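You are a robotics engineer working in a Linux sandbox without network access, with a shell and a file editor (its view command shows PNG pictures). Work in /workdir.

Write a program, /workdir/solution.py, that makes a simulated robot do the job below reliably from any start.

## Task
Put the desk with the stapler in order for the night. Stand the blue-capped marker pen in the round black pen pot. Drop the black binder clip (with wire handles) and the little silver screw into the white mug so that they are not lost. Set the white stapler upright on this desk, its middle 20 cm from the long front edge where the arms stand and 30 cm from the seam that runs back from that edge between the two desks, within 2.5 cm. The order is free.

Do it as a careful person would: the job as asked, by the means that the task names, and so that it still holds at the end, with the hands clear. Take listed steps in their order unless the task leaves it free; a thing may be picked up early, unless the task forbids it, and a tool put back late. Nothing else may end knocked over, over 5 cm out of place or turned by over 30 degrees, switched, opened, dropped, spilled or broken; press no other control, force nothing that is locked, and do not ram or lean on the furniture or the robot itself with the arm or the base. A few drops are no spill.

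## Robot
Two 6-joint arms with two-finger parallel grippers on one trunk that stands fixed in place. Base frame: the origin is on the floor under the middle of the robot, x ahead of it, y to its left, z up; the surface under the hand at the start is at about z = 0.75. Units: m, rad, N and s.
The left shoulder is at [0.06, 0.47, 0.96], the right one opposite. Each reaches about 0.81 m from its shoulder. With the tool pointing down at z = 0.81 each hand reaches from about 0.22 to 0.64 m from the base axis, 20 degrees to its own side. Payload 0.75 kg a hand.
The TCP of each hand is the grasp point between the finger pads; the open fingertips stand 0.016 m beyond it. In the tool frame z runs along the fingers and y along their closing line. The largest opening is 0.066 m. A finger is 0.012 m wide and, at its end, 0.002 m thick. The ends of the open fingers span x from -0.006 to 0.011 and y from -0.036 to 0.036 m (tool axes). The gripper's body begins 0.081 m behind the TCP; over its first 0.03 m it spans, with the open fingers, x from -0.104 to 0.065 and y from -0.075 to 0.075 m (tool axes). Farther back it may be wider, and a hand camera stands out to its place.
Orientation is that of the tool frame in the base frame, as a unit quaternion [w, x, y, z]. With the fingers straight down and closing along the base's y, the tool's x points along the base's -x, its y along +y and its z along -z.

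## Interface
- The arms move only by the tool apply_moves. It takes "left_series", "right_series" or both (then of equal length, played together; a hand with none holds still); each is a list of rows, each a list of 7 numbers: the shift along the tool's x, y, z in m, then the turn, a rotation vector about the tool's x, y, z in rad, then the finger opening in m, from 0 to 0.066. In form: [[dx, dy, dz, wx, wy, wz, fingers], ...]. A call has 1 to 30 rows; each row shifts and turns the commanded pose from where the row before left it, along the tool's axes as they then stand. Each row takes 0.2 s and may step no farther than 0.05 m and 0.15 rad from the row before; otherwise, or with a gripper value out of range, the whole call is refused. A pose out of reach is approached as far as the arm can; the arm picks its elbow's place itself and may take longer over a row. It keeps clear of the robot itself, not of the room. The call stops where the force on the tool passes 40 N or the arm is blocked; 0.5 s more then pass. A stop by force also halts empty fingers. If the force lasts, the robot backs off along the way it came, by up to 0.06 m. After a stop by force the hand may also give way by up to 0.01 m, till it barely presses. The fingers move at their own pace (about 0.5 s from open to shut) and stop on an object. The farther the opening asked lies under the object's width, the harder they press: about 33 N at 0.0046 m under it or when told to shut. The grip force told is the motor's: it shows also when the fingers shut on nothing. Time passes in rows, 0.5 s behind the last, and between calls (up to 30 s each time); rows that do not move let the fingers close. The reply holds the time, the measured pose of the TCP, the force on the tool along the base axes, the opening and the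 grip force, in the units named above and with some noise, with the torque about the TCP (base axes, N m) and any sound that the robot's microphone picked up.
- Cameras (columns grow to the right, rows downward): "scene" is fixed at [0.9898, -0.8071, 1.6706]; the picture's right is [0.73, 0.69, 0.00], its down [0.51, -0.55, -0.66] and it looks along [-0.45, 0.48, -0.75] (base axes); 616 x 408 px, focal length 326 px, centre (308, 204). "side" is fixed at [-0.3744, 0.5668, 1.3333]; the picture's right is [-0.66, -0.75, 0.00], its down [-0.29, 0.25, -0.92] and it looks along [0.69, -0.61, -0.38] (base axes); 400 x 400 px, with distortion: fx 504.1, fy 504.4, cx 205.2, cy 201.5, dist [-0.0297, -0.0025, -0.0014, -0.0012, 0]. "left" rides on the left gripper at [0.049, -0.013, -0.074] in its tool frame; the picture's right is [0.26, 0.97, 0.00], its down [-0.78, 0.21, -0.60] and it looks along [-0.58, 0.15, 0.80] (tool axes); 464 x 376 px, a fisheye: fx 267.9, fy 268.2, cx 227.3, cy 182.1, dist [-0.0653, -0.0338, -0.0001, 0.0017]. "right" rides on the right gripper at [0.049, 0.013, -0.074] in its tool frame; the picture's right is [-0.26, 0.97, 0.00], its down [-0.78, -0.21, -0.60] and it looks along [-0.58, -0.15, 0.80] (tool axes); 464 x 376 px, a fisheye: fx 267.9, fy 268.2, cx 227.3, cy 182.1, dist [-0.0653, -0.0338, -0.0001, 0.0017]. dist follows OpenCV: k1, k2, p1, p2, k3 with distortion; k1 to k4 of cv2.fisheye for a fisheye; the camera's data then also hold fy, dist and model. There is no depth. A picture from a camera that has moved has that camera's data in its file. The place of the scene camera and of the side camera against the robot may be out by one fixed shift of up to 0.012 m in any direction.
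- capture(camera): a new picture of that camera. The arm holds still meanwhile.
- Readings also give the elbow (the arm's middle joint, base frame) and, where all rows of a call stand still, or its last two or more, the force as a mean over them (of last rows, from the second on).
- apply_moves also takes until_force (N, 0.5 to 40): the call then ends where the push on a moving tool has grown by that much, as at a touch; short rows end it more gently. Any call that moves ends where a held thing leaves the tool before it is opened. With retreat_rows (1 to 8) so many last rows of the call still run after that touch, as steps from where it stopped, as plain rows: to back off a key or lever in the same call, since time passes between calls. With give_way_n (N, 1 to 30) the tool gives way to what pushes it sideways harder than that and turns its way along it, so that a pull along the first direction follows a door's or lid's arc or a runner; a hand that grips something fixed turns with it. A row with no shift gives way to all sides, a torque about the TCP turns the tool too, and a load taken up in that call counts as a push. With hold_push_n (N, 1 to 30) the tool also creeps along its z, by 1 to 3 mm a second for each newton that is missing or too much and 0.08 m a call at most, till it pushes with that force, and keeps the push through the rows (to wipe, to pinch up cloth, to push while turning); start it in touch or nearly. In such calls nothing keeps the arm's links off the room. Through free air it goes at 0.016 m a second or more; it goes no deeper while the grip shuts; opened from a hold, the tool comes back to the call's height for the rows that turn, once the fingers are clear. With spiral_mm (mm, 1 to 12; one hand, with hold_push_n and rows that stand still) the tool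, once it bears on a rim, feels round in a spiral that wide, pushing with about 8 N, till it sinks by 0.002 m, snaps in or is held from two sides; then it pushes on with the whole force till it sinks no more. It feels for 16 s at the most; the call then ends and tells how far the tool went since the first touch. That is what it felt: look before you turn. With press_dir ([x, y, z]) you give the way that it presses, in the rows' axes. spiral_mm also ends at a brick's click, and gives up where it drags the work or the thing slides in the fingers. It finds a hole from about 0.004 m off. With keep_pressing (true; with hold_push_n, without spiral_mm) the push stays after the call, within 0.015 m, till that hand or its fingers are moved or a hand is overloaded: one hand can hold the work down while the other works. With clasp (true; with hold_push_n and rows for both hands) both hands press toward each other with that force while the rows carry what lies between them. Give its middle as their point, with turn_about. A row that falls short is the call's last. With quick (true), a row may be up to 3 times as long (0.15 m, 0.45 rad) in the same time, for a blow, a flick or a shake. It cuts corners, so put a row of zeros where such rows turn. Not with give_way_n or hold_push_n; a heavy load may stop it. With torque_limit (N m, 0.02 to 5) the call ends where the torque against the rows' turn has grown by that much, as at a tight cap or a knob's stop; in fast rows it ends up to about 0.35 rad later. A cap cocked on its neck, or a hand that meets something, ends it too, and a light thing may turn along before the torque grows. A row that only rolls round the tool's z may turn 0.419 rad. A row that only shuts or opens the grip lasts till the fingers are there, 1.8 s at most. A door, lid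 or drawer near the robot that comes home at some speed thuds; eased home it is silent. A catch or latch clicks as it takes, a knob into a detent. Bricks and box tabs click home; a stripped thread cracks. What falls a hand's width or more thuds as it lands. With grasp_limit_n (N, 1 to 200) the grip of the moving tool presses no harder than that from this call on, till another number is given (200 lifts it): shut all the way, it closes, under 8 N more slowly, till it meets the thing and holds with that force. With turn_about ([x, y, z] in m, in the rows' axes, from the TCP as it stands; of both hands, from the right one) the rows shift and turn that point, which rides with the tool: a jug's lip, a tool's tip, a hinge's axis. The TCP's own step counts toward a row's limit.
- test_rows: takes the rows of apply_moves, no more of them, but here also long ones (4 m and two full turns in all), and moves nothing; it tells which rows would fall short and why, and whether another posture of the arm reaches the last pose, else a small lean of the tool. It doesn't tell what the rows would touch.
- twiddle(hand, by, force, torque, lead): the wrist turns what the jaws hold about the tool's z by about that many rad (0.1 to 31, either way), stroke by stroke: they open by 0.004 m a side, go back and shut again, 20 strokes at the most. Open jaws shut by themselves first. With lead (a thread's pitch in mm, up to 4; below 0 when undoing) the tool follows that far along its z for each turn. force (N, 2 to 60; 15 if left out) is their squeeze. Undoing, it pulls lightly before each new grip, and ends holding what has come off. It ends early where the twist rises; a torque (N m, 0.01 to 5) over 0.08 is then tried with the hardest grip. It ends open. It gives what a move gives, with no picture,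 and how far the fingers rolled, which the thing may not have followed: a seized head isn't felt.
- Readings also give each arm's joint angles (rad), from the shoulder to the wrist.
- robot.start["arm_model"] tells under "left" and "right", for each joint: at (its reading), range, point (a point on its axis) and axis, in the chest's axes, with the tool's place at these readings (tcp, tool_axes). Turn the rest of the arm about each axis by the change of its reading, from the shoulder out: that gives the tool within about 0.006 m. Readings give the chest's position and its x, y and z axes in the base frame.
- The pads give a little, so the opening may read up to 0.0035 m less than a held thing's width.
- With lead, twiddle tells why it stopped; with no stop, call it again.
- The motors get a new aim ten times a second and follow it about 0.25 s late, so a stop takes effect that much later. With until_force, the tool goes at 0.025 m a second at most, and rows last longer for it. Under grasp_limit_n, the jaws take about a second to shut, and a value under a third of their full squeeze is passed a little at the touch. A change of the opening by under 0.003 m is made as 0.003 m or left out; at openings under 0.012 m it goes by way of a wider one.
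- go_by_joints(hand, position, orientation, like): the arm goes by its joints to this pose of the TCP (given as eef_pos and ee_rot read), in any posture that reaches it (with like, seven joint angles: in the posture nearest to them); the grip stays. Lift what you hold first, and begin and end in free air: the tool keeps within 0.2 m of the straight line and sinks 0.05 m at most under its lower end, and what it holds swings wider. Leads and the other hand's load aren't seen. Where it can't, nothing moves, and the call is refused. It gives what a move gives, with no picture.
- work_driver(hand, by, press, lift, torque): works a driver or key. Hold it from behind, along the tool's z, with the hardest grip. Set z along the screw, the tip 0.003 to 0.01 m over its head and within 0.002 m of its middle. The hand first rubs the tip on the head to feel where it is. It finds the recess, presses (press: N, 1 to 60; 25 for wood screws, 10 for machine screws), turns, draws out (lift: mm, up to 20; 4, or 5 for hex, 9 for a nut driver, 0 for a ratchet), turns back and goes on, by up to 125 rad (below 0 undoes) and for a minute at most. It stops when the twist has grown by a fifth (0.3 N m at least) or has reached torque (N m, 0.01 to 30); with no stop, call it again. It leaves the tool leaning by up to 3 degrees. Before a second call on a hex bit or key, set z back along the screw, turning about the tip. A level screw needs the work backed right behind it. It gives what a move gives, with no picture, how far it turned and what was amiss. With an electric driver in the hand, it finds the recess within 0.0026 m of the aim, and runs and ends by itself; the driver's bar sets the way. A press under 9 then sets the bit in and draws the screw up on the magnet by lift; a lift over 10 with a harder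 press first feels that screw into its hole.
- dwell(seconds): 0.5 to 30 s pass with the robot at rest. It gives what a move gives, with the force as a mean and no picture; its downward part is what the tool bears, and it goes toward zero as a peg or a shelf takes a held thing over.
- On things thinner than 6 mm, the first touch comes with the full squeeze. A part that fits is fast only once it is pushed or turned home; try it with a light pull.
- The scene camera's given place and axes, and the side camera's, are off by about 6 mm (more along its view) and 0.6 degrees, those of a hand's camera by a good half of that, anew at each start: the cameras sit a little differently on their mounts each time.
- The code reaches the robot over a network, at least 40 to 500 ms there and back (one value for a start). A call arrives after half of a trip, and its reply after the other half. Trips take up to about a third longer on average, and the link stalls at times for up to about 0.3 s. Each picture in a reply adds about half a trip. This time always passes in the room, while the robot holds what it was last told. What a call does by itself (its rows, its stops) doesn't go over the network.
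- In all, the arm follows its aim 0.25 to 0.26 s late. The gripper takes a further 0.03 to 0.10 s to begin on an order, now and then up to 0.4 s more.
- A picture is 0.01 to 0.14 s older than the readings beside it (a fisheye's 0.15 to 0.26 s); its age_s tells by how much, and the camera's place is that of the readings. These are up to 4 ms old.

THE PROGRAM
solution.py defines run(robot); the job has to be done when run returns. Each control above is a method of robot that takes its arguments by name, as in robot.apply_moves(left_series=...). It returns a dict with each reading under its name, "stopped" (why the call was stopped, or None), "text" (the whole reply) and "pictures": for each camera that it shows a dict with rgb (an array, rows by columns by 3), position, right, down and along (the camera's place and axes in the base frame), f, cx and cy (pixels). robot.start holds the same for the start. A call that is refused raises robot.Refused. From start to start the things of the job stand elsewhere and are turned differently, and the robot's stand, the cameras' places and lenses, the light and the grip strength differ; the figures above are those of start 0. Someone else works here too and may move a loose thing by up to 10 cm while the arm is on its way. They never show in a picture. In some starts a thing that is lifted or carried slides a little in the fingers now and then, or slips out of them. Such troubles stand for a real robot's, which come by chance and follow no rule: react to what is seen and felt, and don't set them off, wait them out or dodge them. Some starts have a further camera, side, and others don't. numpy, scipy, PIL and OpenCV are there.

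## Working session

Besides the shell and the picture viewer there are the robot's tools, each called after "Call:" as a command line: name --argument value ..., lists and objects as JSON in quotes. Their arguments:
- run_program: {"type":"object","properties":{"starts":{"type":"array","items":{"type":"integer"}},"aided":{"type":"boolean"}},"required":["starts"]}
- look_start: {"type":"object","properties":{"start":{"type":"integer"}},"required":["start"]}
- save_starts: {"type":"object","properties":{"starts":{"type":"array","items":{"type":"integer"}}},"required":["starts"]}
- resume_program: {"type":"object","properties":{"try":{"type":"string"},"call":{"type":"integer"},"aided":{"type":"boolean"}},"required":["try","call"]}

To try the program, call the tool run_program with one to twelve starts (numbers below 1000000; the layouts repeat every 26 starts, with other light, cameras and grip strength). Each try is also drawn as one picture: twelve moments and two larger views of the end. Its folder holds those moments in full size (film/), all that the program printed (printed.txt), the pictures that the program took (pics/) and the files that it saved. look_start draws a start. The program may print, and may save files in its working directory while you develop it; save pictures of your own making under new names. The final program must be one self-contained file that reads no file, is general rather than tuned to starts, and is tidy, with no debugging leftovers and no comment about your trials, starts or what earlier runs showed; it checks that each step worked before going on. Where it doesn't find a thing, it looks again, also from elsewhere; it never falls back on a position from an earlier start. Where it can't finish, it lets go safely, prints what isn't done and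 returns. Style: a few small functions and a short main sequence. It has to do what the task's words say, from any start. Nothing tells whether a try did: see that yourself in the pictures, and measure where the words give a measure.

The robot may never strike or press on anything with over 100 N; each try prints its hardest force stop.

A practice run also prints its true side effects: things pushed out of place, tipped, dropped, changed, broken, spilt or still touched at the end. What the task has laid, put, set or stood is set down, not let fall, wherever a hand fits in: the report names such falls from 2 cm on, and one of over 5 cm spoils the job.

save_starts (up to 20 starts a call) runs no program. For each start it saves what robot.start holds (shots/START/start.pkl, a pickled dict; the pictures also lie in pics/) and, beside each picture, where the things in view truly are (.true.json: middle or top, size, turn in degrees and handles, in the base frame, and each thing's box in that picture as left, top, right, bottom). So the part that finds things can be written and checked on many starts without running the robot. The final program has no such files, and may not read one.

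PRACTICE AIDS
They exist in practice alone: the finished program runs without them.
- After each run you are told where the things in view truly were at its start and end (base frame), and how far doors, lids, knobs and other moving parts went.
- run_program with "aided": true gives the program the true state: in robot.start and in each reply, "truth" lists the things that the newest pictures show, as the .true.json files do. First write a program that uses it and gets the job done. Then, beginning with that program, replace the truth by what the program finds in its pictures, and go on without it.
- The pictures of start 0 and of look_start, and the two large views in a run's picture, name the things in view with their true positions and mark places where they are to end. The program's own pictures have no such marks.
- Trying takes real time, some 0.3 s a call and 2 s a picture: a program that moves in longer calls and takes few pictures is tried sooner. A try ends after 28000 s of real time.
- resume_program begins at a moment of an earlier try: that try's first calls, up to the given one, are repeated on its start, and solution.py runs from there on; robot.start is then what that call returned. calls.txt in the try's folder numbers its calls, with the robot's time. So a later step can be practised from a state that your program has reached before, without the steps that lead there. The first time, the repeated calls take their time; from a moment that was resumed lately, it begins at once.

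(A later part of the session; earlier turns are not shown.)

```bash
cd /workdir && wc -l sol.py && sed -n 1,420p sol.py
```

```text
1094 sol.py
"""Tidy the desk: pen into the pot, screw and clip into the mug, stapler onto its spot.

The hand cameras survey the desk. Its straight edges calibrate the wrists, its seams give the stapler's spot, and the
things are found by fitting their outlines. Each thing is then seen from close up, grasped, delivered and checked in a
new picture. A step that fails raises Retry; the thing is then sought again and the step is planned anew.
"""
import itertools
from collections import namedtuple
from contextlib import suppress

import cv2
import numpy as np
from scipy.ndimage import gaussian_filter1d, maximum_filter, minimum_filter
from scipy.spatial.transform import Rotation

DESK, DESK_DEPTH = 0.75, 0.614  # the desk top's height, and its size from the front edge to the back seam
FROM_FRONT, FROM_SEAM = 0.20, 0.30  # the stapler's spot
UP = np.array([0.0, 0.0, 1.0])
DOWN = np.diag([-1.0, 1.0, -1.0])  # the tool's axes with the fingers straight down
OPEN = 0.066
PAD = np.array([0.005, 0.0, 0.008])  # where the fingertips hold a thing, in the tool's frame
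PARK = np.array([0.0, -0.5, 1.8, 0.0, 1.75, 0.0])  # the joint angles of an arm that is out of the way


class Retry(Exception):
    """A step did not work out."""


class Lost(Retry):
    """A thing was not found anywhere."""


# ---------------------------------------------------------------- geometry

def turn(axes, *angles):
    angles = np.stack(np.broadcast_arrays(*angles), -1)
    return Rotation.from_euler(axes, angles.reshape(-1, len(axes))).as_matrix().reshape(*angles.shape[:-1], 3, 3)


def inverse(rot):
    return np.swapaxes(rot, -1, -2)


def blend(first, last, shares):
    """Orientations on the shortest turn from one to another."""
    whole = Rotation.from_matrix(first.T @ last).as_rotvec()
    return first @ Rotation.from_rotvec(np.outer(shares, whole)).as_matrix()


def wrap(angle):
    return (angle + np.pi) % (2 * np.pi) - np.pi


def grid(*ranges):
    return np.stack(np.meshgrid(*ranges, indexing="ij"), -1).reshape(-1, len(ranges))


def placed(points, poses):
    """A thing's own points in the base frame, for poses (x, y, yaw) on the desk."""
    cos, sin = np.cos(poses[..., 2:]), np.sin(poses[..., 2:])
    x, y, z = np.moveaxis(points, -1, 0)
    x, y = poses[..., :1] + cos * x - sin * y, poses[..., 1:2] + sin * x + cos * y
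    return np.stack(np.broadcast_arrays(x, y, z + DESK), -1)


def distance(points, blocks):
    """From each point to the nearest block (x, y, yaw, half length, half width, rounding, bottom, top)."""
    def join(a, b):
        return np.hypot(a.clip(0), b.clip(0)) + np.maximum(a, b).clip(None, 0)
    x, y, yaw, length, width, rounding, bottom, top = np.transpose(blocks)
    dx, dy, z = points[..., :1] - x, points[..., 1:2] - y, points[..., 2:]
    flat = join(abs(dx * np.cos(yaw) + dy * np.sin(yaw)) - length, abs(dy * np.cos(yaw) - dx * np.sin(yaw)) - width)
    return join(flat - rounding, np.maximum(z - top, bottom - z)).min(-1)


def climb(score, start, step, rounds=8):
    """Pattern search for the top of a vectorised score."""
    moves = np.unique(grid(*[(0, -1, 1)] * len(start)) * step, axis=0)
    for k in range(rounds):
        tries = start + moves * 0.7 ** k
        values = score(tries)
        start = tries[values.argmax()]
    return start, values.max()


# ---------------------------------------------------------------- pictures

# One finger of a shut hand, in the tool's frame: the outline of its tip, and the corners of its hull.
TIP_OUTLINE = np.array([[0.0157, 0.0155, -0.015], [0.010, 0, 0.016], [0, 0, 0.016], [-0.0123, 0.003, -0.020]])
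FINGER = np.array([[x, y, z] for x, z, thick in ((0.010, 0.016, 0.002), (0, 0.016, 0.002), (0.028, -0.048, 0.027),
                                                 (0.031, -0.07, 0.03), (-0.024, -0.058, 0.025), (-0.024, -0.08, 0.04))
                   for y in (0, thick)])


def sample(image, pixels):
    flat = np.asarray(pixels, np.float32).reshape(-1, 2)
    folded = np.resize(flat, (len(flat) // 1024 + 1, 1024, 2))
    values = cv2.remap(image, folded, None, cv2.INTER_LINEAR, borderValue=np.nan)
    return values.ravel()[:len(flat)].reshape(pixels.shape[:-1])


class View:
    """A hand camera's picture, with the camera's corrected place and the fingers masked out."""

    def __init__(self, arm, picture):
        self.arm, self.picture = arm, picture
        self.joints, self.opening, self.load = arm.read_joints(), arm.width(), arm.load
        rgb = cv2.GaussianBlur(picture["rgb"].astype(np.float32), (0, 0), 0.8) + 8
        self.grey, self.blue = np.log(rgb.mean(2)), np.log(rgb[..., 2] / rgb[..., 0])
        self.place()

    def lens(self, rays):
        x, y, z = np.moveaxis(rays.astype(np.float32), -1, 0)
        radius = np.sqrt(x * x + y * y) + 1e-9
        angle = np.minimum(np.arctan2(radius, z), 1.3)
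        scale = angle * np.polyval(np.float32([*self.picture["dist"][::-1], 1]), angle * angle) / radius
        f, fy, cx, cy = (float(self.picture[key]) for key in ("f", "fy", "cx", "cy"))
        return np.stack([x * scale * f + cx, y * scale * fy + cy], -1)

    def tool_pixels(self, points):
        return self.lens((points - self.arm.mount) @ self.arm.camera_axes.T)

    def pixels(self, points):
        return self.lens((points - self.eye) @ self.axes.T)

    def read(self, layer, points):
        """The layer's values where points of the base frame show; NaN where they are hidden."""
        return sample(self.layers[layer], self.pixels(points))

    def place(self):
        """Work out the camera's place and the masked layers from the arm's present calibration."""
        arm = self.arm
        position, rot, _ = arm.forward(self.joints + arm.slack)
        self.eye, self.axes = position + rot @ arm.mount, arm.camera_axes @ rot.T
        rows, columns = np.indices(self.grey.shape)
        hidden = (np.hypot(columns - self.picture["cx"], rows - self.picture["cy"]) > 228).astype(np.uint8)
        bodies = [(FINGER + [0, self.opening / 2, 0]) * [1, side, 1] for side in (-1, 1)]
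        if len(self.load):
            bulk = self.load[self.load[:, 3] == self.load[:, 3].max()]
            bodies.append((bulk[:, None, :3] + bulk[:, None, 3:] * 1.3 * np.r_[np.eye(3), -np.eye(3)]).reshape(-1, 3))
        for corners in bodies:
            edges = self.tool_pixels(np.linspace(corners[:, None], corners[None], 7).reshape(-1, 3))
            cv2.fillConvexPoly(hidden, cv2.convexHull(edges.astype(np.int32)), 1)
        self.clear = cv2.dilate(hidden, np.ones((7, 7))) == 0
        busy = np.log(cv2.GaussianBlur(np.hypot(*np.gradient(self.grey)), (0, 0), 1.0) + 0.02)
        self.layers = {name: np.where(self.clear, layer, np.nan).astype(np.float32)
                       for name, layer in (("grey", self.grey), ("blue", self.blue), ("busy", busy))}

    def straight_edges(self, size=640, focal=230):
        """For each straight edge the normal (tool axes) of its plane through the camera, as long as the edge."""
        rays = np.c_[grid(range(size), range(size))[:, ::-1] - size / 2, np.full(size * size, focal)]
        flat = np.nan_to_num(np.exp(sample(self.grey - np.median(self.grey[self.clear]), self.lens(rays))))
        flat = np.clip(flat * 140, 0, 255).astype(np.uint8).reshape(size, size)
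        lines = cv2.createLineSegmentDetector(quant=1.0).detect(flat)[0]
        ends = np.insert(np.zeros((0, 2, 2)) if lines is None else lines.reshape(-1, 2, 2) - size / 2, 2, focal, -1)
        ends /= np.linalg.norm(ends, axis=-1, keepdims=True)
        seen = np.isfinite(sample(self.layers["grey"], self.lens(np.linspace(ends[:, 0], ends[:, 1], 7)))).mean(0)
        normals = np.cross(ends[:, 0], ends[:, 1])
        return normals[(seen > 0.7) & (np.linalg.norm(normals, axis=1) > 0.08)] @ self.arm.camera_axes


def fit_mount(views):
    """Where the camera sits on the hand, from the outline of the fingertips."""
    view, grey = views[0], np.max([v.grey for v in views], 0)
    points = np.linspace(TIP_OUTLINE[:-1], TIP_OUTLINE[1:], 12)[1:-1].reshape(-1, 3) + [0, view.opening / 2, 0]
    along = np.tile(np.diff(TIP_OUTLINE, axis=0), (10, 1))
    points, along = np.r_[points, points * [1, -1, 1]], np.r_[along, along * [-1, 1, -1]]
    tangent = view.tool_pixels(points + along * 0.01) - view.tool_pixels(points)
    inward = tangent[:, ::-1] * [1, -1] / np.linalg.norm(tangent, axis=1, keepdims=True)

    def contrast(shifts):
        at = view.tool_pixels(points - shifts[:, None])
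        return sum(np.tanh(sample(grey, at - w * inward) - sample(grey, at + w * inward)).mean(1) for w in (1.5, 4))
    shifts = grid(*[np.linspace(-0.009, 0.009, 13)] * 3)
    return view.arm.mount + climb(contrast, shifts[contrast(shifts).argmax()], 0.001)[0]


def fit_slack(views):
    """The offsets of the three wrist joints that make the room's straight edges run along the base axes."""
    edges = [view.straight_edges() for view in views]

    def squareness(slacks, width):
        total = -10 * (slacks ** 2).sum(1)
        for view, normals in zip(views, edges):
            length = np.linalg.norm(normals, axis=1)
            rots = view.arm.forward(view.joints + np.c_[0 * slacks, slacks])[1]
            askew = np.abs(rots @ normals.T).min(1) / length
            total += np.exp(-(askew / width) ** 2) @ length
        return total
    slacks = grid(*[np.linspace(-0.12, 0.12, 13)] * 3)
    return climb(lambda tries: squareness(tries, 0.015), slacks[squareness(slacks, 0.03).argmax()], 0.01, 10)[0]


def find_seam(views, axis, across, along):
    """Where a thin dark line crosses this axis of the desk."""
    offsets = np.arange(*across, 0.001)
    points = np.insert(grid(offsets, np.linspace(*along, 40))[:, [axis, 1 - axis]], 2, DESK, 1)
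    aside, votes = np.eye(3)[axis] * 0.006, 0
    for view in views:
        before, on, behind = (view.read("grey", points + side * aside) for side in (-1, 0, 1))
        depth = np.minimum(before, behind) - on
        votes += np.nan_to_num(np.tanh(depth / 0.15)).clip(0) / np.linalg.norm(points - view.eye, axis=1) ** 3
    votes = gaussian_filter1d(votes.reshape(len(offsets), -1).sum(1), 4)
    if votes.max() < 2.5 * np.median(votes):
        raise Retry("the seams between the desks were not found")
    return offsets[votes.argmax()]


# ---------------------------------------------------------------- the things

Cue = namedtuple("Cue", "layer contrast spots outward margins")


def cue(layer, contrast, corners, high, low):
    """The layer is higher, by about contrast or more, at a margin high outside an outline than at a margin low.

    The corners (x, y, top, foot) give one half of the outline, from the rear to the front. It is seen at the height
    foot where its side faces the camera, elsewhere at the height top."""
    corners = np.array(corners, float)
    spots = np.linspace(corners[:-1], corners[1:], 7)[1::2].reshape(-1, 4)
    outward = np.tile(np.diff(corners, axis=0)[:, [1, 0]] * [-1, 1], (3, 1))
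    outward /= np.linalg.norm(outward, axis=1, keepdims=True)
    return Cue(layer, contrast, np.r_[spots, spots * [1, -1, 1, 1]], np.r_[outward, outward * [1, -1]], (high, low))


def ring(layer, contrast, height, high, low):
    """The layer is higher on a circle of radius high than on one of radius low."""
    angles = np.arange(24) * np.pi / 12
    outward = np.c_[np.cos(angles), np.sin(angles)]
    return Cue(layer, contrast, np.tile([0, 0, height, height], (24, 1)), outward, (high, low))


def arc(y, radius, span, count):
    """Points round the y axis, on both sides of the top."""
    angles = np.linspace(-span, span, count)
    return np.c_[radius * np.sin(angles), [y] * count, radius * np.cos(angles)]


CAP = [(0.019, 0, 0.02, 0.02), (0.019, 0.009, 0.011, 0.008), (0.067, 0.009, 0.011, 0.007), (0.067, 0, 0.018, 0)]
BARREL = [(-0.06, 0, 0.02, 0.02), (-0.06, 0.0085, 0.01, 0.009), (0.019, 0.0085, 0.01, 0.009), (0.019, 0, 0.02, 0.02)]
JAWS = [(-0.01, 0, 0.016, 0), (-0.01, 0.016, 0.016, 0), (0.009, 0.016, 0.009, 0.005), (0.009, 0.006, 0.009, 0.005)]
WIRES = [(0.016, 0.006, 0.005, 0.005), (0.037, 0.006, 0.005, 0.005), (0.037, 0, 0.005, 0.005)]
LID = [(-0.06, 0, 0.029, 0.029), (-0.06, 0.014, 0.029, 0.029), (-0.03, 0.014, 0.041, 0.041), (0, 0.014, 0.05, 0.05),
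       (0.052, 0.014, 0.059, 0.059), (0.052, 0, 0.059, 0.059)]
BLUE_EDGES = [(-0.067, 1), (-0.06, -1), (0.019, 1), (0.067, -1)]  # where along the pen blue begins (1) and ends (-1)
END_ON = 0.62  # the angle from the fingers' line within which a held pen hides its own far end
HANDLE = [(0.047, 0.006, 0.083, 0.083), (0.062, 0.006, 0.081, 0.081), (0.075, 0.006, 0.066, 0.066)]
SCREW_EDGES = [arc(-0.0053, 0.0054, np.pi, 25), arc(-0.003, 0.0059, 1, 11), arc(0.0056, 0.0027, 1.3, 5),
               *[np.linspace([x, 0.001, 0], [x, 0.0056, 0], 6) for x in (-0.0027, 0.0027)]]
CUES = {
    "pen": [cue("blue", 0.4, CAP, -0.003, 0.004), cue("blue", 0.4, CAP, -0.007, 0.008),
            cue("grey", 0.1, BARREL, -0.004, 0.003)],
    "clip": [cue("grey", 0.5, JAWS, 0.003, -0.003), cue("grey", 0.7, JAWS, 0.011, -0.006),
             cue("grey", 0.1, WIRES, 0.007, -0.001)],
    "screw": [ring("busy", 1.0, 0.006, 0.0055, 0.013), ring("busy", 1.0, 0.006, 0.004, 0.018)],
    "stapler": [cue("grey", 0.06, LID, -0.002, 0.002), cue("grey", 0.12, LID, -0.006, 0.006)],
    "mug": [ring("grey", 0.15, 0.095, 0.037, 0.032), ring("grey", 0.3, 0.095, 0.037, 0.02)],
    "handle": [cue("grey", 0.15, HANDLE, -0.004, 0.005)],
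    "pot": [ring("grey", 0.4, 0.096, 0.045, 0.038), ring("grey", 0.6, 0.004, 0.046, 0.032)],
}
CUES["far screw"] = [*CUES["screw"], ring("grey", 0.04, 0.002, 0.016, 0.007)]  # its shadow tells it from a speck
THINGS = ("pot", "mug", "stapler", "pen", "clip", "screw")
ROUND = ("screw", "far screw", "mug", "pot")
# The scores from which a thing counts as found in several pictures, and from which nothing else looks like it.
SURE = {"pen": 0.4, "clip": 0.3, "screw": 0.2, "stapler": 0.3, "mug": 0.4, "pot": 0.2}
UNMISTAKABLE = 0.62


def likeness(view, name, poses):
    """How well the picture agrees with the thing at each pose (x, y, yaw), and how far that counts."""
    sight = view.eye - placed(np.zeros((1, 3)), poses)[:, 0]
    eye = placed(sight[:, None], poses * [0, 0, -1])[..., :2]
    scores, shown = [], []
    for layer, contrast, spots, outward, margins in CUES[name]:
        heights = np.where(((eye - spots[:, :2]) * outward).sum(-1) > 0, spots[:, 3], spots[:, 2])
        probes = (np.dstack(np.broadcast_arrays(*(spots[:, :2] + margin * outward).T, heights)) for margin in margins)
        high, low = (view.read(layer, placed(points, poses)) for points in probes)
        votes = np.tanh((high - low) / contrast)
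        count = np.isfinite(votes).sum(1).clip(1)
        mean = np.nansum(votes, 1) / count
        scatter = np.sqrt(np.nansum((votes - mean[:, None]) ** 2, 1) / count)
        scores.append(mean - (1.3 if "screw" in name else 0.6) * scatter)
        shown.append(count / len(spots))
    nearness = np.minimum(0.35 / np.linalg.norm(sight, axis=1), 1) ** 3
    return np.mean(scores, 0), np.clip((np.min(shown, 0) - 0.25) / 0.5, 0, 1) * nearness


def find(views, name, spots, yaws):
    """Of a grid of spots and some yaws, the poses that the pictures agree with best, refined, with their scores."""
    poses = np.insert(spots, 2, 0, -1)
    total, weights = np.zeros((2, len(yaws)) + spots.shape[:2])
    slop = 3 if len(views) > 1 else 1
    for view in views:
        sight = np.insert(spots, 2, DESK + CUES[name][0].spots[:, 2].mean(), -1) - view.eye
        near = np.linalg.norm(sight, axis=-1) < np.minimum(sight @ view.axes[2] / 0.6, 0.6)
        for k, yaw in enumerate(yaws):
            score, weight = np.zeros((2,) + near.shape)
            score[near], weight[near] = likeness(view, name, poses[near] + [0, 0, yaw])
            total[k] += maximum_filter(score * weight, slop)
            weights[k] += maximum_filter(weight, slop)
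    scores, found = total / (weights + 0.3), []
    for _ in range(12 if len(views) > 1 else 4):
        k, i, j = np.unravel_index(scores.argmax(), scores.shape)
        scores[np.cos(yaws - yaws[k]) > 0.8, max(i - 3, 0):i + 4, max(j - 3, 0):j + 4] = -1
        found.append(refine(views, name, poses[i, j] + [0, 0, yaws[k]]))
    return found


def refine(views, name, start):
    """Fit the thing in each picture by itself, from this pose on; the mean pose and score."""
    fits = [(start, 0, 0.1)]
    step = [0.006 if name == "pot" else 0.003] * 2 + [0.1 * (name not in ROUND)]
    for view in views:
        if likeness(view, name, start[None])[1][0] > 0.1:
            pose, score = climb(lambda poses: likeness(view, name, poses)[0], start, step)
            fits.append((pose, score, likeness(view, name, pose[None])[1][0]))
    poses, scores, weights = map(np.array, zip(*fits))
    return np.average(poses, 0, weights * scores.clip(0.01) ** 2), np.average(scores, 0, weights)


def find_handle(views, mug):
    poses = grid(mug[:1], mug[1:2], np.arange(-np.pi, np.pi, 0.05))
    votes = sum(np.prod(likeness(view, "handle", poses), 0) for view in views)
    return poses[gaussian_filter1d(votes, 2, mode="wrap").argmax(), 2]


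def fit_screw(view, place, yaws):
    """How the screw lies near this place: so that the picture's sharp edges run along its head and its shank.

    It may also stand on its head, so the place is corrected only halfway."""
    poses = grid(*(middle + np.linspace(-0.0035, 0.0035, 15) for middle in place[:2]), yaws)
    pieces = np.hstack([(edge[:-1], edge[1:]) for edge in SCREW_EDGES]) @ turn("X", 0.345) + 0.0045 * UP
    first, last = (view.pixels(placed(ends, poses)) for ends in pieces)
    sharp = view.grey - cv2.GaussianBlur(view.grey, (0, 0), 1.5)
    down, right = (sample(slope, (first + last) / 2) for slope in np.gradient(sharp))
    slopes = (right + 1j * down) * np.exp(-1j * np.angle((last - first) @ [1, 1j]))
    best = poses[((abs(slopes.imag) - 1.6 * abs(slopes.real)) / (abs(slopes) + 0.02)).mean(1).argmax()]
    return np.r_[(place[:2] + best[:2]) / 2, best[2]]


# ---------------------------------------------------------------- the arms

# The gripper's body and one finger as balls (x, y, z, radius) in the tool's frame.
BODY = np.array([[0, y, -0.097, 0.02] for y in (-0.057, -0.02, 0.02, 0.057)] +
                [[0.047, 0, -0.087, 0.027], [-0.085, 0, -0.112, 0.028], [-0.05, 0, -0.12, 0.03],
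                 [0, 0, -0.135, 0.042], [0, 0, -0.19, 0.042]])
FINGER_BALLS = np.concatenate([np.linspace([0.008, 0.001, 0.012, 0.003], [0.017, 0.013, -0.06, 0.013], 5),
                               np.linspace([0.002, 0.001, 0.012, 0.003], [-0.013, 0.013, -0.06, 0.012], 5)])
NO_LOAD = np.zeros((0, 4))
CRANK = np.arctan(0.2)  # the angle by which the upper arm is cranked
STRETCHED = 0.9  # the elbow angle below which the arm is near full stretch
AT_EASE = 0.03  # how far short of full stretch the arm moves freely
TALL_THINGS = (0.5, 0, 0, 0.5, 0.7, 0, DESK, DESK + 0.1)  # a block round all that may stand on the desk
# How far each joint's aim has to lead it, either way; for the shoulder per metre of reach.
TRAIL = np.array([[-3, -95, -15, -4, -4, -4], [3, -8, 3, 4, 5, 4]]) / 1000


class Arm:
    """One arm. Its joint angles and poses are the readings, corrected by what pictures and touches have shown."""

    def __init__(self, robot, name):
        self.robot, self.name, self.reading = robot, name, robot.start
        model, picture = robot.start["arm_model"][name], robot.start["pictures"][name]
        shoulder, elbow, wrist = np.array(model["point"])[[1, 3, 5]]
        self.side = np.sign(shoulder[1])
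        self.signs = np.where([1, 0, 0, 1, 0, 1], np.sign(model["axis"][0][2]), 1)
        self.shoulder = shoulder + robot.start["chest position"]
        self.links = np.linalg.norm(np.diff([shoulder, elbow, wrist, model["tcp"]], axis=0), axis=1)
        self.limits = np.delete(model["range"], 2, 0).T
        self.limits[0, 4] = 0.15
        self.slack, self.shift, self.fingers, self.load = np.zeros(6), np.zeros(3), OPEN, NO_LOAD
        self.aim, self.stalls = self.read_joints(), 0
        position, rot = self.pose()
        self.mount = rot.T @ (picture["position"] - position)
        self.camera_axes = np.array([picture[key] for key in ("right", "down", "along")]) @ rot

    def read_joints(self):
        return np.delete(self.reading[self.name + "_joint angles"], 2)

    def joints(self):
        return self.read_joints() + self.slack

    def width(self):
        return self.reading[self.name + "_grip_width"]

    def pose(self):
        return self.forward(self.joints())[:2]

    def calibrate(self, wrist_slack):
        """Take on the wrist's offsets; with the tool straight down over the desk they leave the TCP as read."""
        usual = self.solve(np.array([0.42, 0.3 * self.side, 0.85]), DOWN)[0]
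        self.slack, self.shift = np.r_[0, 0, 0, wrist_slack], np.zeros(3)
        self.shift = self.forward(usual)[0] - self.forward(usual + self.slack)[0]

    def forward(self, joints):
        """The tool's pose at these joint angles, and the elbow's place."""
        q = np.moveaxis(joints * self.signs, -1, 0)
        elbow = self.shoulder + self.shift + self.links[0] * turn("ZY", q[0], q[1] + CRANK)[..., 2]
        forearm = turn("ZY", q[0], q[1] + q[2])
        rot = forearm @ turn("ZYZ", *q[3:])
        return elbow + self.links[1] * forearm[..., 2] + self.links[2] * rot[..., 2], rot, elbow

    def solve(self, position, rot, reserve=0.007):
        """The joint angles nearest to these poses, and their room to the limits (rad; below 0: out of reach)."""
        upper, fore, hand = self.links
        x, y, z = np.moveaxis(position - hand * rot[..., 2] - self.shoulder - self.shift, -1, 0)
        reach = np.sqrt(x * x + y * y + z * z)
        spare = upper + fore - reserve - reach
        span = reach + spare.clip(None, 0)
        bend = np.arccos(np.clip((span ** 2 - upper ** 2 - fore ** 2) / (2 * upper * fore), -1, 1))
        waist = np.arctan2(y, x)
        lift = np.arctan2(np.hypot(x, y), z) - np.arctan2(fore * np.sin(bend), upper + fore * np.cos(bend))
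        m = inverse(turn("ZY", waist, lift + bend)) @ rot
        wrist = (np.arctan2(m[..., 1, 2], m[..., 0, 2]), np.arccos(m[..., 2, 2].clip(-1, 1)),
                 np.arctan2(m[..., 2, 1], -m[..., 2, 0]))
        joints = np.stack([waist, lift - CRANK, bend + CRANK, *wrist], -1) * self.signs
        low, high = self.limits + self.slack + [[0.06], [-0.06]]
        return joints.clip(low, high), np.minimum(np.minimum(joints - low, high - joints).min(-1), spare * 5)

    def clearance(self, joints, blocks, opening, load, at_work=False):
```

```bash
cd /workdir && sed -n 420,780p sol.py
```

```text
    def clearance(self, joints, blocks, opening, load, at_work=False):
        """The gap from the arm and its load to the blocks and the desk, which fingers and load may touch at work."""
        position, rot, elbow = self.forward(joints)
        fingers = FINGER_BALLS + [0, opening / 2, 0, 0]
        balls = np.r_[BODY, fingers, fingers * [1, -1, 1, 1], load]
        points = position[..., None, :] + balls[:, :3] @ inverse(rot)
        forearm = np.linspace(elbow, position - self.links[2] * rot[..., 2], 5, axis=-2)
        points, radii = np.concatenate([forearm, points], -2), np.r_[[0.04] * 5, balls[:, 3]]
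        above = (points[..., 2] - DESK - radii)[..., :5 + len(BODY) if at_work else None]
        return np.minimum((distance(points, blocks) - radii).min(-1), above.min(-1))

    def leeway(self, joints, opening):
        """The gap to where the robot, going by its readings, stops the arm short of its own base plate."""
        plate = STAND[0] + np.r_[self.shift[:2], 0, 0, 0, 0, self.shift[2], self.shift[2]]
        return self.clearance(joints - self.slack, [plate], opening, NO_LOAD, at_work=True) + 0.006

    def line(self, position, rot):
        """The joint angles along the straight way from here to a pose."""
        start, start_rot = self.pose()
        angle = Rotation.from_matrix(start_rot.T @ rot).magnitude()
        count = int(min(14, max(np.linalg.norm(position - start) / 0.02, angle / 0.1))) + 2
        return self.solve(np.linspace(start, position, count), blend(start_rot, rot, np.linspace(0, 1, count)))[0]

    def aims(self, path):
        """The readings to aim at to follow a path: how far a soft joint trails its aim depends on its direction."""
        aims, lead = [self.aim], self.aim - self.read_joints()
        for joints, step in zip(path[1:], np.diff(path, axis=0)):
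            reach = np.linalg.norm((self.forward(joints)[0] - self.shoulder)[:2])
            lead = (lead + 20 * step).clip(*TRAIL * [1, reach, 1, 1, 1, 1])
            aims.append(joints - self.slack + lead)
        return np.array(aims)

    def arrived(self, reply, aim):
        """Take in a move's reply. False where it is to be repeated: near full stretch, friction alone can stop it."""
        before, self.reading, stopped = self.pose()[0], reply, reply["stopped"]
        stall = 1 if np.linalg.norm(self.pose()[0] - before) < 0.005 else 0.4
        self.aim, self.stalls = (self.read_joints(), self.stalls + stall) if stopped else (aim, 0)
        if stopped and not ("force" in stopped and self.joints()[2] < STRETCHED and self.stalls < 5):
            raise Retry(f"the {self.name} arm was stopped: {stopped}")
        return not stopped

    def trace(self, aims, **options):
        """Move through these aims, one row from each to the next; whether the arm arrived."""
        positions, rots, _ = self.forward(np.array(aims))
        shifts = np.einsum("nij,ni->nj", rots[:-1], np.diff(positions, axis=0))
        turns = Rotation.from_matrix(inverse(rots[:-1]) @ rots[1:]).as_rotvec()
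        rows = np.c_[shifts, turns, [self.fingers] * len(turns)].round(7).tolist()
        try:
            return self.arrived(self.robot.apply_moves(**{self.name + "_series": rows}, **options), aims[-1])
        except self.robot.Refused as refusal:
            raise Retry(f"a move was refused: {refusal}")

    def grip(self, opening, **options):
        self.fingers = min(opening, OPEN)
        while not self.trace([self.aim] * 4, **options):
            pass

    def reach(self, position, rot):
        """Go straight to a pose; what is still missing."""
        while True:
            aims = self.aims(self.line(position, rot))
            if self.trace(np.insert(aims, range(1, len(aims)), (aims[:-1] + aims[1:]) / 2, 0)):
                return position - self.pose()[0]

    def jump(self, aim):
        """Go by the joints to where they read like this; in rows where the robot finds no way by itself."""
        position, rot, _ = self.forward(aim)
        goal = dict(hand=self.name, position=(position - self.shift).tolist(), like=np.insert(aim, 2, 0).tolist(),
                    orientation=np.roll(Rotation.from_matrix(rot).as_quat(), 1).tolist())
        while True:
            try:
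                there = self.arrived(self.robot.go_by_joints(**goal), aim)
            except self.robot.Refused:
                there = self.trace(np.linspace(self.aim, aim, 31))
            if there:
                return

    def glide(self, position, rot, within=0.004):
        """Go straight to a pose, and make up for what the soft joints leave over."""
        bias = np.zeros(3)
        for _ in range(4):
            missing = self.reach(position + bias, rot) - bias
            if np.linalg.norm(missing) < within:
                break
            bias = (bias + missing).clip(-0.01, 0.01)

    def feel(self, position, rot, step=0.003):
        """Creep straight down to a pose; True where something bore the tool up or held it back on the way."""
        start, bias = self.pose()[0], np.zeros(3)
        length = np.linalg.norm(position - start)
        way = (position - start) / length
        for target in np.linspace(start, position, int(length / step) + 2)[1:]:
            missing = self.reach(target + bias, rot) - bias
            push = self.reading[self.name + "_force"][2]
            if push > 12 or missing @ way > (0.005 if push > 6 else 0.025):
                self.reach(*self.pose())
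                return True
            bias = (bias + 0.4 * (missing - way * (missing @ way))).clip(-0.005, 0.005)
        return False

    def swing(self, goal, blocks):
        """Go by the joints: up till there is room above all that may stand on the desk, across, and down."""
        ends = np.array([self.joints(), goal])
        positions, rots, _ = self.forward(ends)
        routes = []
        for level in np.arange(0.9, 1.2, 0.025):
            low = positions[:, 2] < level - 0.015
            vias = self.solve(np.c_[positions[:, :2], [level] * 2], rots, AT_EASE)[0]
            route = np.array([ends[0], *np.where(low[:, None], vias, ends), ends[1]])
            legs = np.linspace(route[:-1], route[1:], 30, axis=1)
            rise, sink = self.clearance(legs[::2], blocks, self.width(), self.load)
            across = self.clearance(legs[1], [*blocks, TALL_THINGS], self.width(), self.load)
            gaps = across.min() - 0.03, rise.min() - min(rise[0], 0.02) + 0.01, sink.min() - min(sink[-1], 0.02) + 0.01
            routes.append((min(*gaps, 0), route[1:][[low[0], True, low[1]]]))
        for stop in max(routes, key=lambda pair: pair[0])[1]:
            count = int(abs(stop - self.joints()).max() / 1.3) + 2
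            for aim in self.aims(np.linspace(self.joints(), stop, count))[1:]:
                self.jump(aim)

    def carry(self, position, rot, blocks):
        """Take a load to a pose: low, by the shortest clear way round what stands on the desk, or else over it."""
        start, start_rot = self.pose()
        vias = (start + position) / 2 + grid(*[np.linspace(-0.2, 0.2, 11)] * 2, [0, 0.02, 0.05])
        points = np.hstack([np.linspace(start, vias, 12, False, axis=1), np.linspace(vias, position, 13, axis=1)])
        rots = blend(start_rot, rot, np.linspace(0, 1, 25))
        paths, room = self.solve(points, rots)
        gaps = self.clearance(paths, blocks, self.width(), self.load, at_work=True)
        out, left = np.linalg.norm(points - start, axis=-1), np.linalg.norm(points - position, axis=-1)
        needed = np.minimum(gaps[:, :1] + 0.2 * out, gaps[:, -1:] + 0.2 * left).clip(None, 0.035) - 0.005
        clear = ((room > 0) & (gaps > needed)).all(1) & (abs(np.diff(paths, axis=1)).max((1, 2)) < 0.2)
        if clear.any():
            self.reach(vias[np.where(clear, (out ** 2 + left ** 2)[:, 12], np.inf).argmin()], rots[12])
            self.reach(position, rot)
        else:
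            self.swing(paths[0, -1], blocks)

    def look(self):
        return View(self, self.robot.capture(camera=self.name)["pictures"][self.name])


# ---------------------------------------------------------------- the desk

# Where a hand takes pictures of its half of the desk (x, y, yaw), and how far aside of there in later rounds.
SURVEY = ((0.28, 0.36, -45), (0.39, 0.20, 0), (0.48, 0.38, -45),
          (0.48, 0.30, -90), (0.40, 0.40, -135), (0.39, 0.12, -135))
ASIDES = (0, 0.035, 0.07)
SIGHT = np.array([-0.21, 0.0, 0.978])  # a line of sight past the fingers, in the tool's axes
# The things as blocks (x, half length, half width, rounding, height) in their own frames.
SOLIDS = {"pen": [(0, 0.058, 0, 0.01, 0.02)], "clip": [(0, 0.01, 0.016, 0, 0.017), (0.027, 0.016, 0.006, 0, 0.01)],
          "screw": [(0, 0, 0, 0.008, 0.013)], "stapler": [(0, 0.059, 0.016, 0, 0.06)],
          "pot": [(0, 0, 0, 0.04, 0.098)], "mug": [(0, 0, 0, 0.04, 0.095), (0.05, 0.017, 0, 0.013, 0.085)]}
POT_WITH_PEN = [(0, 0, 0, 0.05, 0.135)]
# The robot's own base plate and shoulders, and the space to keep out of till the desk has been seen.
STAND = [(-0.1, 0, 0, 0.29, 0.6, 0, 0.80, 0.85), *[(0.06, y, 0, 0, 0, 0.12, 0.85, 1.0) for y in (-0.47, 0.47)]]
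UNEXPLORED = [(0.5, 0, 0, 0.5, 0.7, 0, DESK, 0.87), (0.8, 0, 0, 0.13, 0.7, 0, DESK, 0.97)]


class Desk:
    """What is known of the desk: its seams and the pose (x, y, yaw) of each thing on it."""

    def __init__(self, robot):
        self.arms = [Arm(robot, name) for name in ("left", "right")]
        self.back, self.seam, self.at, self.misses, self.tried = None, None, {}, [], []

    def goal(self):
        return np.array([self.back - DESK_DEPTH + FROM_FRONT, self.seam - FROM_SEAM])

    def blocks(self, *without):
        """All that an arm has to keep clear of."""
        if self.back is None:
            return [*STAND, *UNEXPLORED]
        partition = (self.back - 0.008, self.seam - 0.58, 0, 0.018, 0.41, 0, DESK, 0.975)
        clutter = (self.back, self.seam - 0.60, 0, 0.086, 0.35, 0, DESK, 0.82)
        solids = SOLIDS if "pen" in (*self.at, *without) else {**SOLIDS, "pot": POT_WITH_PEN}
        things = [(*placed(np.array([[x, 0, 0]]), pose)[0, :2], pose[2], *size, DESK, DESK + height)
                  for name, pose in self.at.items() if name not in without for x, *size, height in solids[name]]
        return [*STAND, partition, clutter, *things]

    def park(self, arm):
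        if abs(arm.joints() - PARK).max() > 0.2:
            arm.swing(PARK, self.blocks())

    def use(self, arm):
        """Make way for this arm."""
        self.park(self.arms[1 - self.arms.index(arm)])

    def survey(self, arm, aside=0.0):
        """Pictures of this arm's half of the desk from above."""
        self.use(arm)
        side, views = arm.side, []
        for x, y, yaw in SURVEY:
            rot = turn("ZY", side * (np.radians(yaw) - aside * 10), 0.35) @ DOWN
            with suppress(Retry):
                arm.swing(arm.solve(np.array([x, side * (y + aside), 1.04]), rot)[0], self.blocks())
            views.append(arm.look())
        return views

    def explore(self, aside):
        """Calibrate both hands, and find the seams and the things."""
        views = []
        for arm in self.arms:
            own = self.survey(arm, aside)
            arm.mount = fit_mount(own)
            for view in own:
                view.place()
            arm.calibrate(fit_slack(own))
            for view in own:
                view.place()
            views += own
        self.seam = find_seam(views, 1, (0.25, 0.65), (0.25, 0.9))
        self.back = find_seam(views, 0, (0.6, 0.95), (self.seam - 0.15, self.seam + 0.15))
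        for name in THINGS:
            self.locate(name, views)
        self.measure_seams()

    def measure_seams(self):
        """Look at the seams from straight above, where the hand's errors matter least."""
        arm, views = self.arms[0], []
        self.use(arm)
        crossing, beside_goal = (self.back - 0.04, self.seam, 2.6, 0.7), (self.goal()[0], self.seam - 0.02, -1.57, 0.3)
        for x, y, yaw, tilt in (crossing, beside_goal):
            arm.swing(arm.solve(np.array([x, y, 0.91]), turn("ZY", yaw, tilt) @ DOWN, AT_EASE)[0], self.blocks())
            views.append(arm.look())
        self.seam = find_seam(views, 1, (self.seam - 0.04, self.seam + 0.04), (0.25, self.back))
        self.back = find_seam(views, 0, (self.back - 0.04, self.back + 0.04), (self.seam - 0.12, self.seam + 0.12))

    def locate(self, name, views, within=None):
        """Find a thing in these pictures, anywhere or within a distance of its known place; True if it is there."""
        known, close = self.at.get(name), len(views) == 1
        low, high = (0.15, -0.45), (self.back - 0.09, self.seam + 0.15)
        if within:
            low, high = known[:2] - within, known[:2] + within + 0.001
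        step = 0.003 if name in ROUND else 0.006
        spots = np.stack(np.meshgrid(*map(np.arange, low, high, (step, step)), indexing="ij"), -1)
        yaws = known[2] + np.arange(-1, 2) * np.pi / 12 if close else np.arange(24) * np.pi / 12
        shape = "far screw" if name == "screw" and not close else name
        found = [(pose, score - (0 if close else self.doubt(name, pose, score)))
                 for pose, score in find(views, shape, spots, np.zeros(1) if name in ROUND else yaws)]
        pose, score = max(found, key=lambda pair: pair[1])
        if name == "mug":
            pose[2] = known[2] if close else find_handle(views, pose)
        there = score > (0.12 + 10 * np.linalg.norm((pose - known)[:2]) if close else SURE[name])
        if there:
            self.at[name] = pose
        elif within:
            self.misses.append((name, known))
        return there

    def doubt(self, name, pose, score):
        """What speaks against a find: something else stands or looks alike there, or it was sought there in vain."""
        taken = distance(np.r_[pose[:2], DESK + 0.005], self.blocks(name)) < 0.005
        alike = pose[0] > self.back - 0.12 or abs(pose[1] - self.seam) < 0.012
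        in_vain = sum(missed == name and np.linalg.norm((place - pose)[:2]) < 0.03 for missed, place in self.misses)
        return (taken + 0.3 * alike) * (name in GRIPS) + 0.15 * in_vain * (score < UNMISTAKABLE)

    def lookouts(self, arm, name, away, lean, like):
        """Joint angles, near to like and apart from each other, at which the camera sees a thing past the fingers."""
        rots = turn("ZY", *grid(np.arange(24) * np.pi / 12, np.arange(-1.2, 1.0, 0.2)).T) @ DOWN
        eyes = np.r_[self.at[name][:2], DESK] - away * rots @ SIGHT
        joints, room = arm.solve(eyes - rots @ arm.mount, rots)
        gap = arm.clearance(joints, self.blocks(), OPEN, arm.load)
        costs = 4 * abs(np.arccos((-rots[:, 2] @ SIGHT).clip(-1, 1)) - lean) + 0.15 * abs(joints - like).sum(1)
        costs += 8 * (0.25 - room).clip(0) + 100 * (0.04 - gap).clip(0)
        while True:
            best = costs.argmin()
            yield joints[best]
            costs += 3 * (1 - np.linalg.norm(eyes - eyes[best], axis=1) / 0.2).clip(0)

    def inspect(self, arm, name):
        """Find a thing in pictures of its surroundings from three sides, or else by a search."""
        self.use(arm)
        views = []
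        for joints in itertools.islice(self.lookouts(arm, name, 0.35, 0.45, arm.joints()), 3):
            arm.swing(joints, self.blocks())
            views.append(arm.look())
        if not self.locate(name, views, 0.12):
            self.search(name)

    def search(self, name):
        """Look for a thing all over the desk, and again from other places; note where the others are now."""
        self.at.pop(name, None)
        for aside in ASIDES:
            views = [view for arm in self.arms for view in self.survey(arm, aside)]
            for other in THINGS:
                if other == name or other in self.at:
                    self.locate(other, views)
            if name in self.at:
                return
        raise Lost(f"the {name} was not found")


# ---------------------------------------------------------------- planning

# Where a thing may be grasped (own frame), the opening before and the widths when held, the degrees by which the
# closing line may be skewed (with their costs) or rolled, and the thing's container.
Grip = namedtuple("Grip", "points opening widths skews rolls home")
GRIPS = {
    "pen": Grip([(x, 0, 0.009) for x in (0.046, -0.046, 0)], 0.045, (0.012, 0.024), {0: 0, 12: 3}, (0, 10), "pot"),
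    "screw": Grip([(0, 0, 0.006)], 0.032, (0.003, 0.015), {0: 0, 15: 0.5, 30: 2, 60: 3, 90: 1.5}, (0, 10), "mug"),
    "clip": Grip([(-0.002, 0, 0.007)], 0.054, (0.008, 0.04), {0: 0, 12: 0.6, 24: 3, 36: 6, 48: 9}, (0, 10), "mug"),
    "stapler": Grip([(-0.010, 0, 0.013)], 0.052, (0.022, 0.037), {0: 0, 8: 0.4, 16: 2}, (0, 8, 16, 22), None),
}
GENTLY, FIRMLY = 12, 200  # limits of the grip force; a hard squeeze can shoot the screw out of the fingers
Hold = namedtuple("Hold", "arm point rot")  # the pads' place and the tool's axes in the held thing's frame
Move = namedtuple("Move", "cost stops rot planned")  # the tool's stops and axes for a thing at the planned pose
Plan = namedtuple("Plan", "cost hold grasp spot")  # with a spot, the thing is set down there for a second grasp
AWKWARD = 5  # the cost from which it pays to take a thing later, or in two grasps


def tip_height(rot, opening):
    """How far the lowest corner of the fingertips lies above the TCP."""
    return (rot[..., 2, :] @ grid((0, 0.01), (-opening / 2, opening / 2), [0.016]).T).min(-1)


def load_of(name, hold):
    """The held thing as balls (x, y, z, radius) in the tool's frame."""
    balls = np.array([[x + along, 0, height / 2, max(width + rounding, 0.4 * height)]
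                      for x, length, width, rounding, height in SOLIDS[name]
                      for along in np.linspace(-length, length, 7) * (1 - 0.7 * min(width / (length + 1e-9), 1))])
    return np.c_[(balls[:, :3] - hold.point) @ hold.rot + PAD, balls[:, 3]]


def cheapest(arm, costs, stops, rots, planned, blocks, opening, load=NO_LOAD):
    """Of several ways, each a row of stops with one orientation, the cheapest that has room; None if none has."""
    joints, room = arm.solve(stops, rots[:, None])
    able = (room.min(1) > 0) & (np.ptp(joints, axis=1).max(1) < 1)
    if not able.any():
        return None
    gap = arm.clearance(joints[able], blocks, opening, load, at_work=True)
    gap = np.minimum(gap, arm.leeway(joints[able], opening)).min(1)
    costs = costs[able] + 0.03 * abs(joints[able, 0] - arm.joints()).sum(1)
    costs += np.interp(gap, [-0.012, -0.001, 0, 0.025], [20, 10, 1.5, 0], left=np.inf)
    costs += np.interp(room[able].min(1), [0, 0.04, 0.25], [5, 0.6, 0])
    best = costs.argmin()
    return Move(costs[best], stops[able][best], rots[able][best], planned) if costs[best] < np.inf else None


def plan_grasp(desk, name, pose, hold):
    """The stops: at the thing, just above it, and far enough back to see all of it."""
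    grip = GRIPS[name]
    skews, rolls = grid(*[np.union1d(a, np.negative(a)) for a in (list(grip.skews), grip.rolls)]).T
    rots = turn("ZX", pose[2] + np.radians(skews), np.radians(rolls)) @ hold.rot
    positions = placed(np.array([hold.point]), pose)[0] - rots @ PAD
    positions[:, 2] = np.maximum(positions[:, 2], DESK + 0.001 - tip_height(rots, grip.opening))
    costs = np.array([grip.skews[abs(skew)] for skew in skews]) + 0.15 * abs(rolls)
    costs += (1 - abs(hold.rot[2, 2])) * (5 if name in ROUND else 2.5)
    costs += 1.5 * max(-hold.rot[2, 0] - 0.4 * (name == "pen"), 0)
    stops = np.stack([positions, positions + 0.025 * UP, positions - 0.09 * rots[..., 2]], 1)
    return cheapest(hold.arm, costs, stops, rots, pose, desk.blocks(name), grip.opening)


def plan_release(desk, name, hold, spot=None):
    """Where to let go of the thing: in its container or on its goal, or on a spot (x, y, yaw) of the desk.

    The stops: at that place, just above it, and clear above it."""
    home = GRIPS[name].home if spot is None else None
    place = desk.at[home] if home else np.r_[desk.goal(), 0] if spot is None else spot
    yaws = np.arange(24) * np.pi / 12 if spot is None else spot[2:]
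    if home == "pot":
        end = np.sign(hold.point[0])
        pitches = -end * np.radians([90, 82, 98, 75, 105])
```

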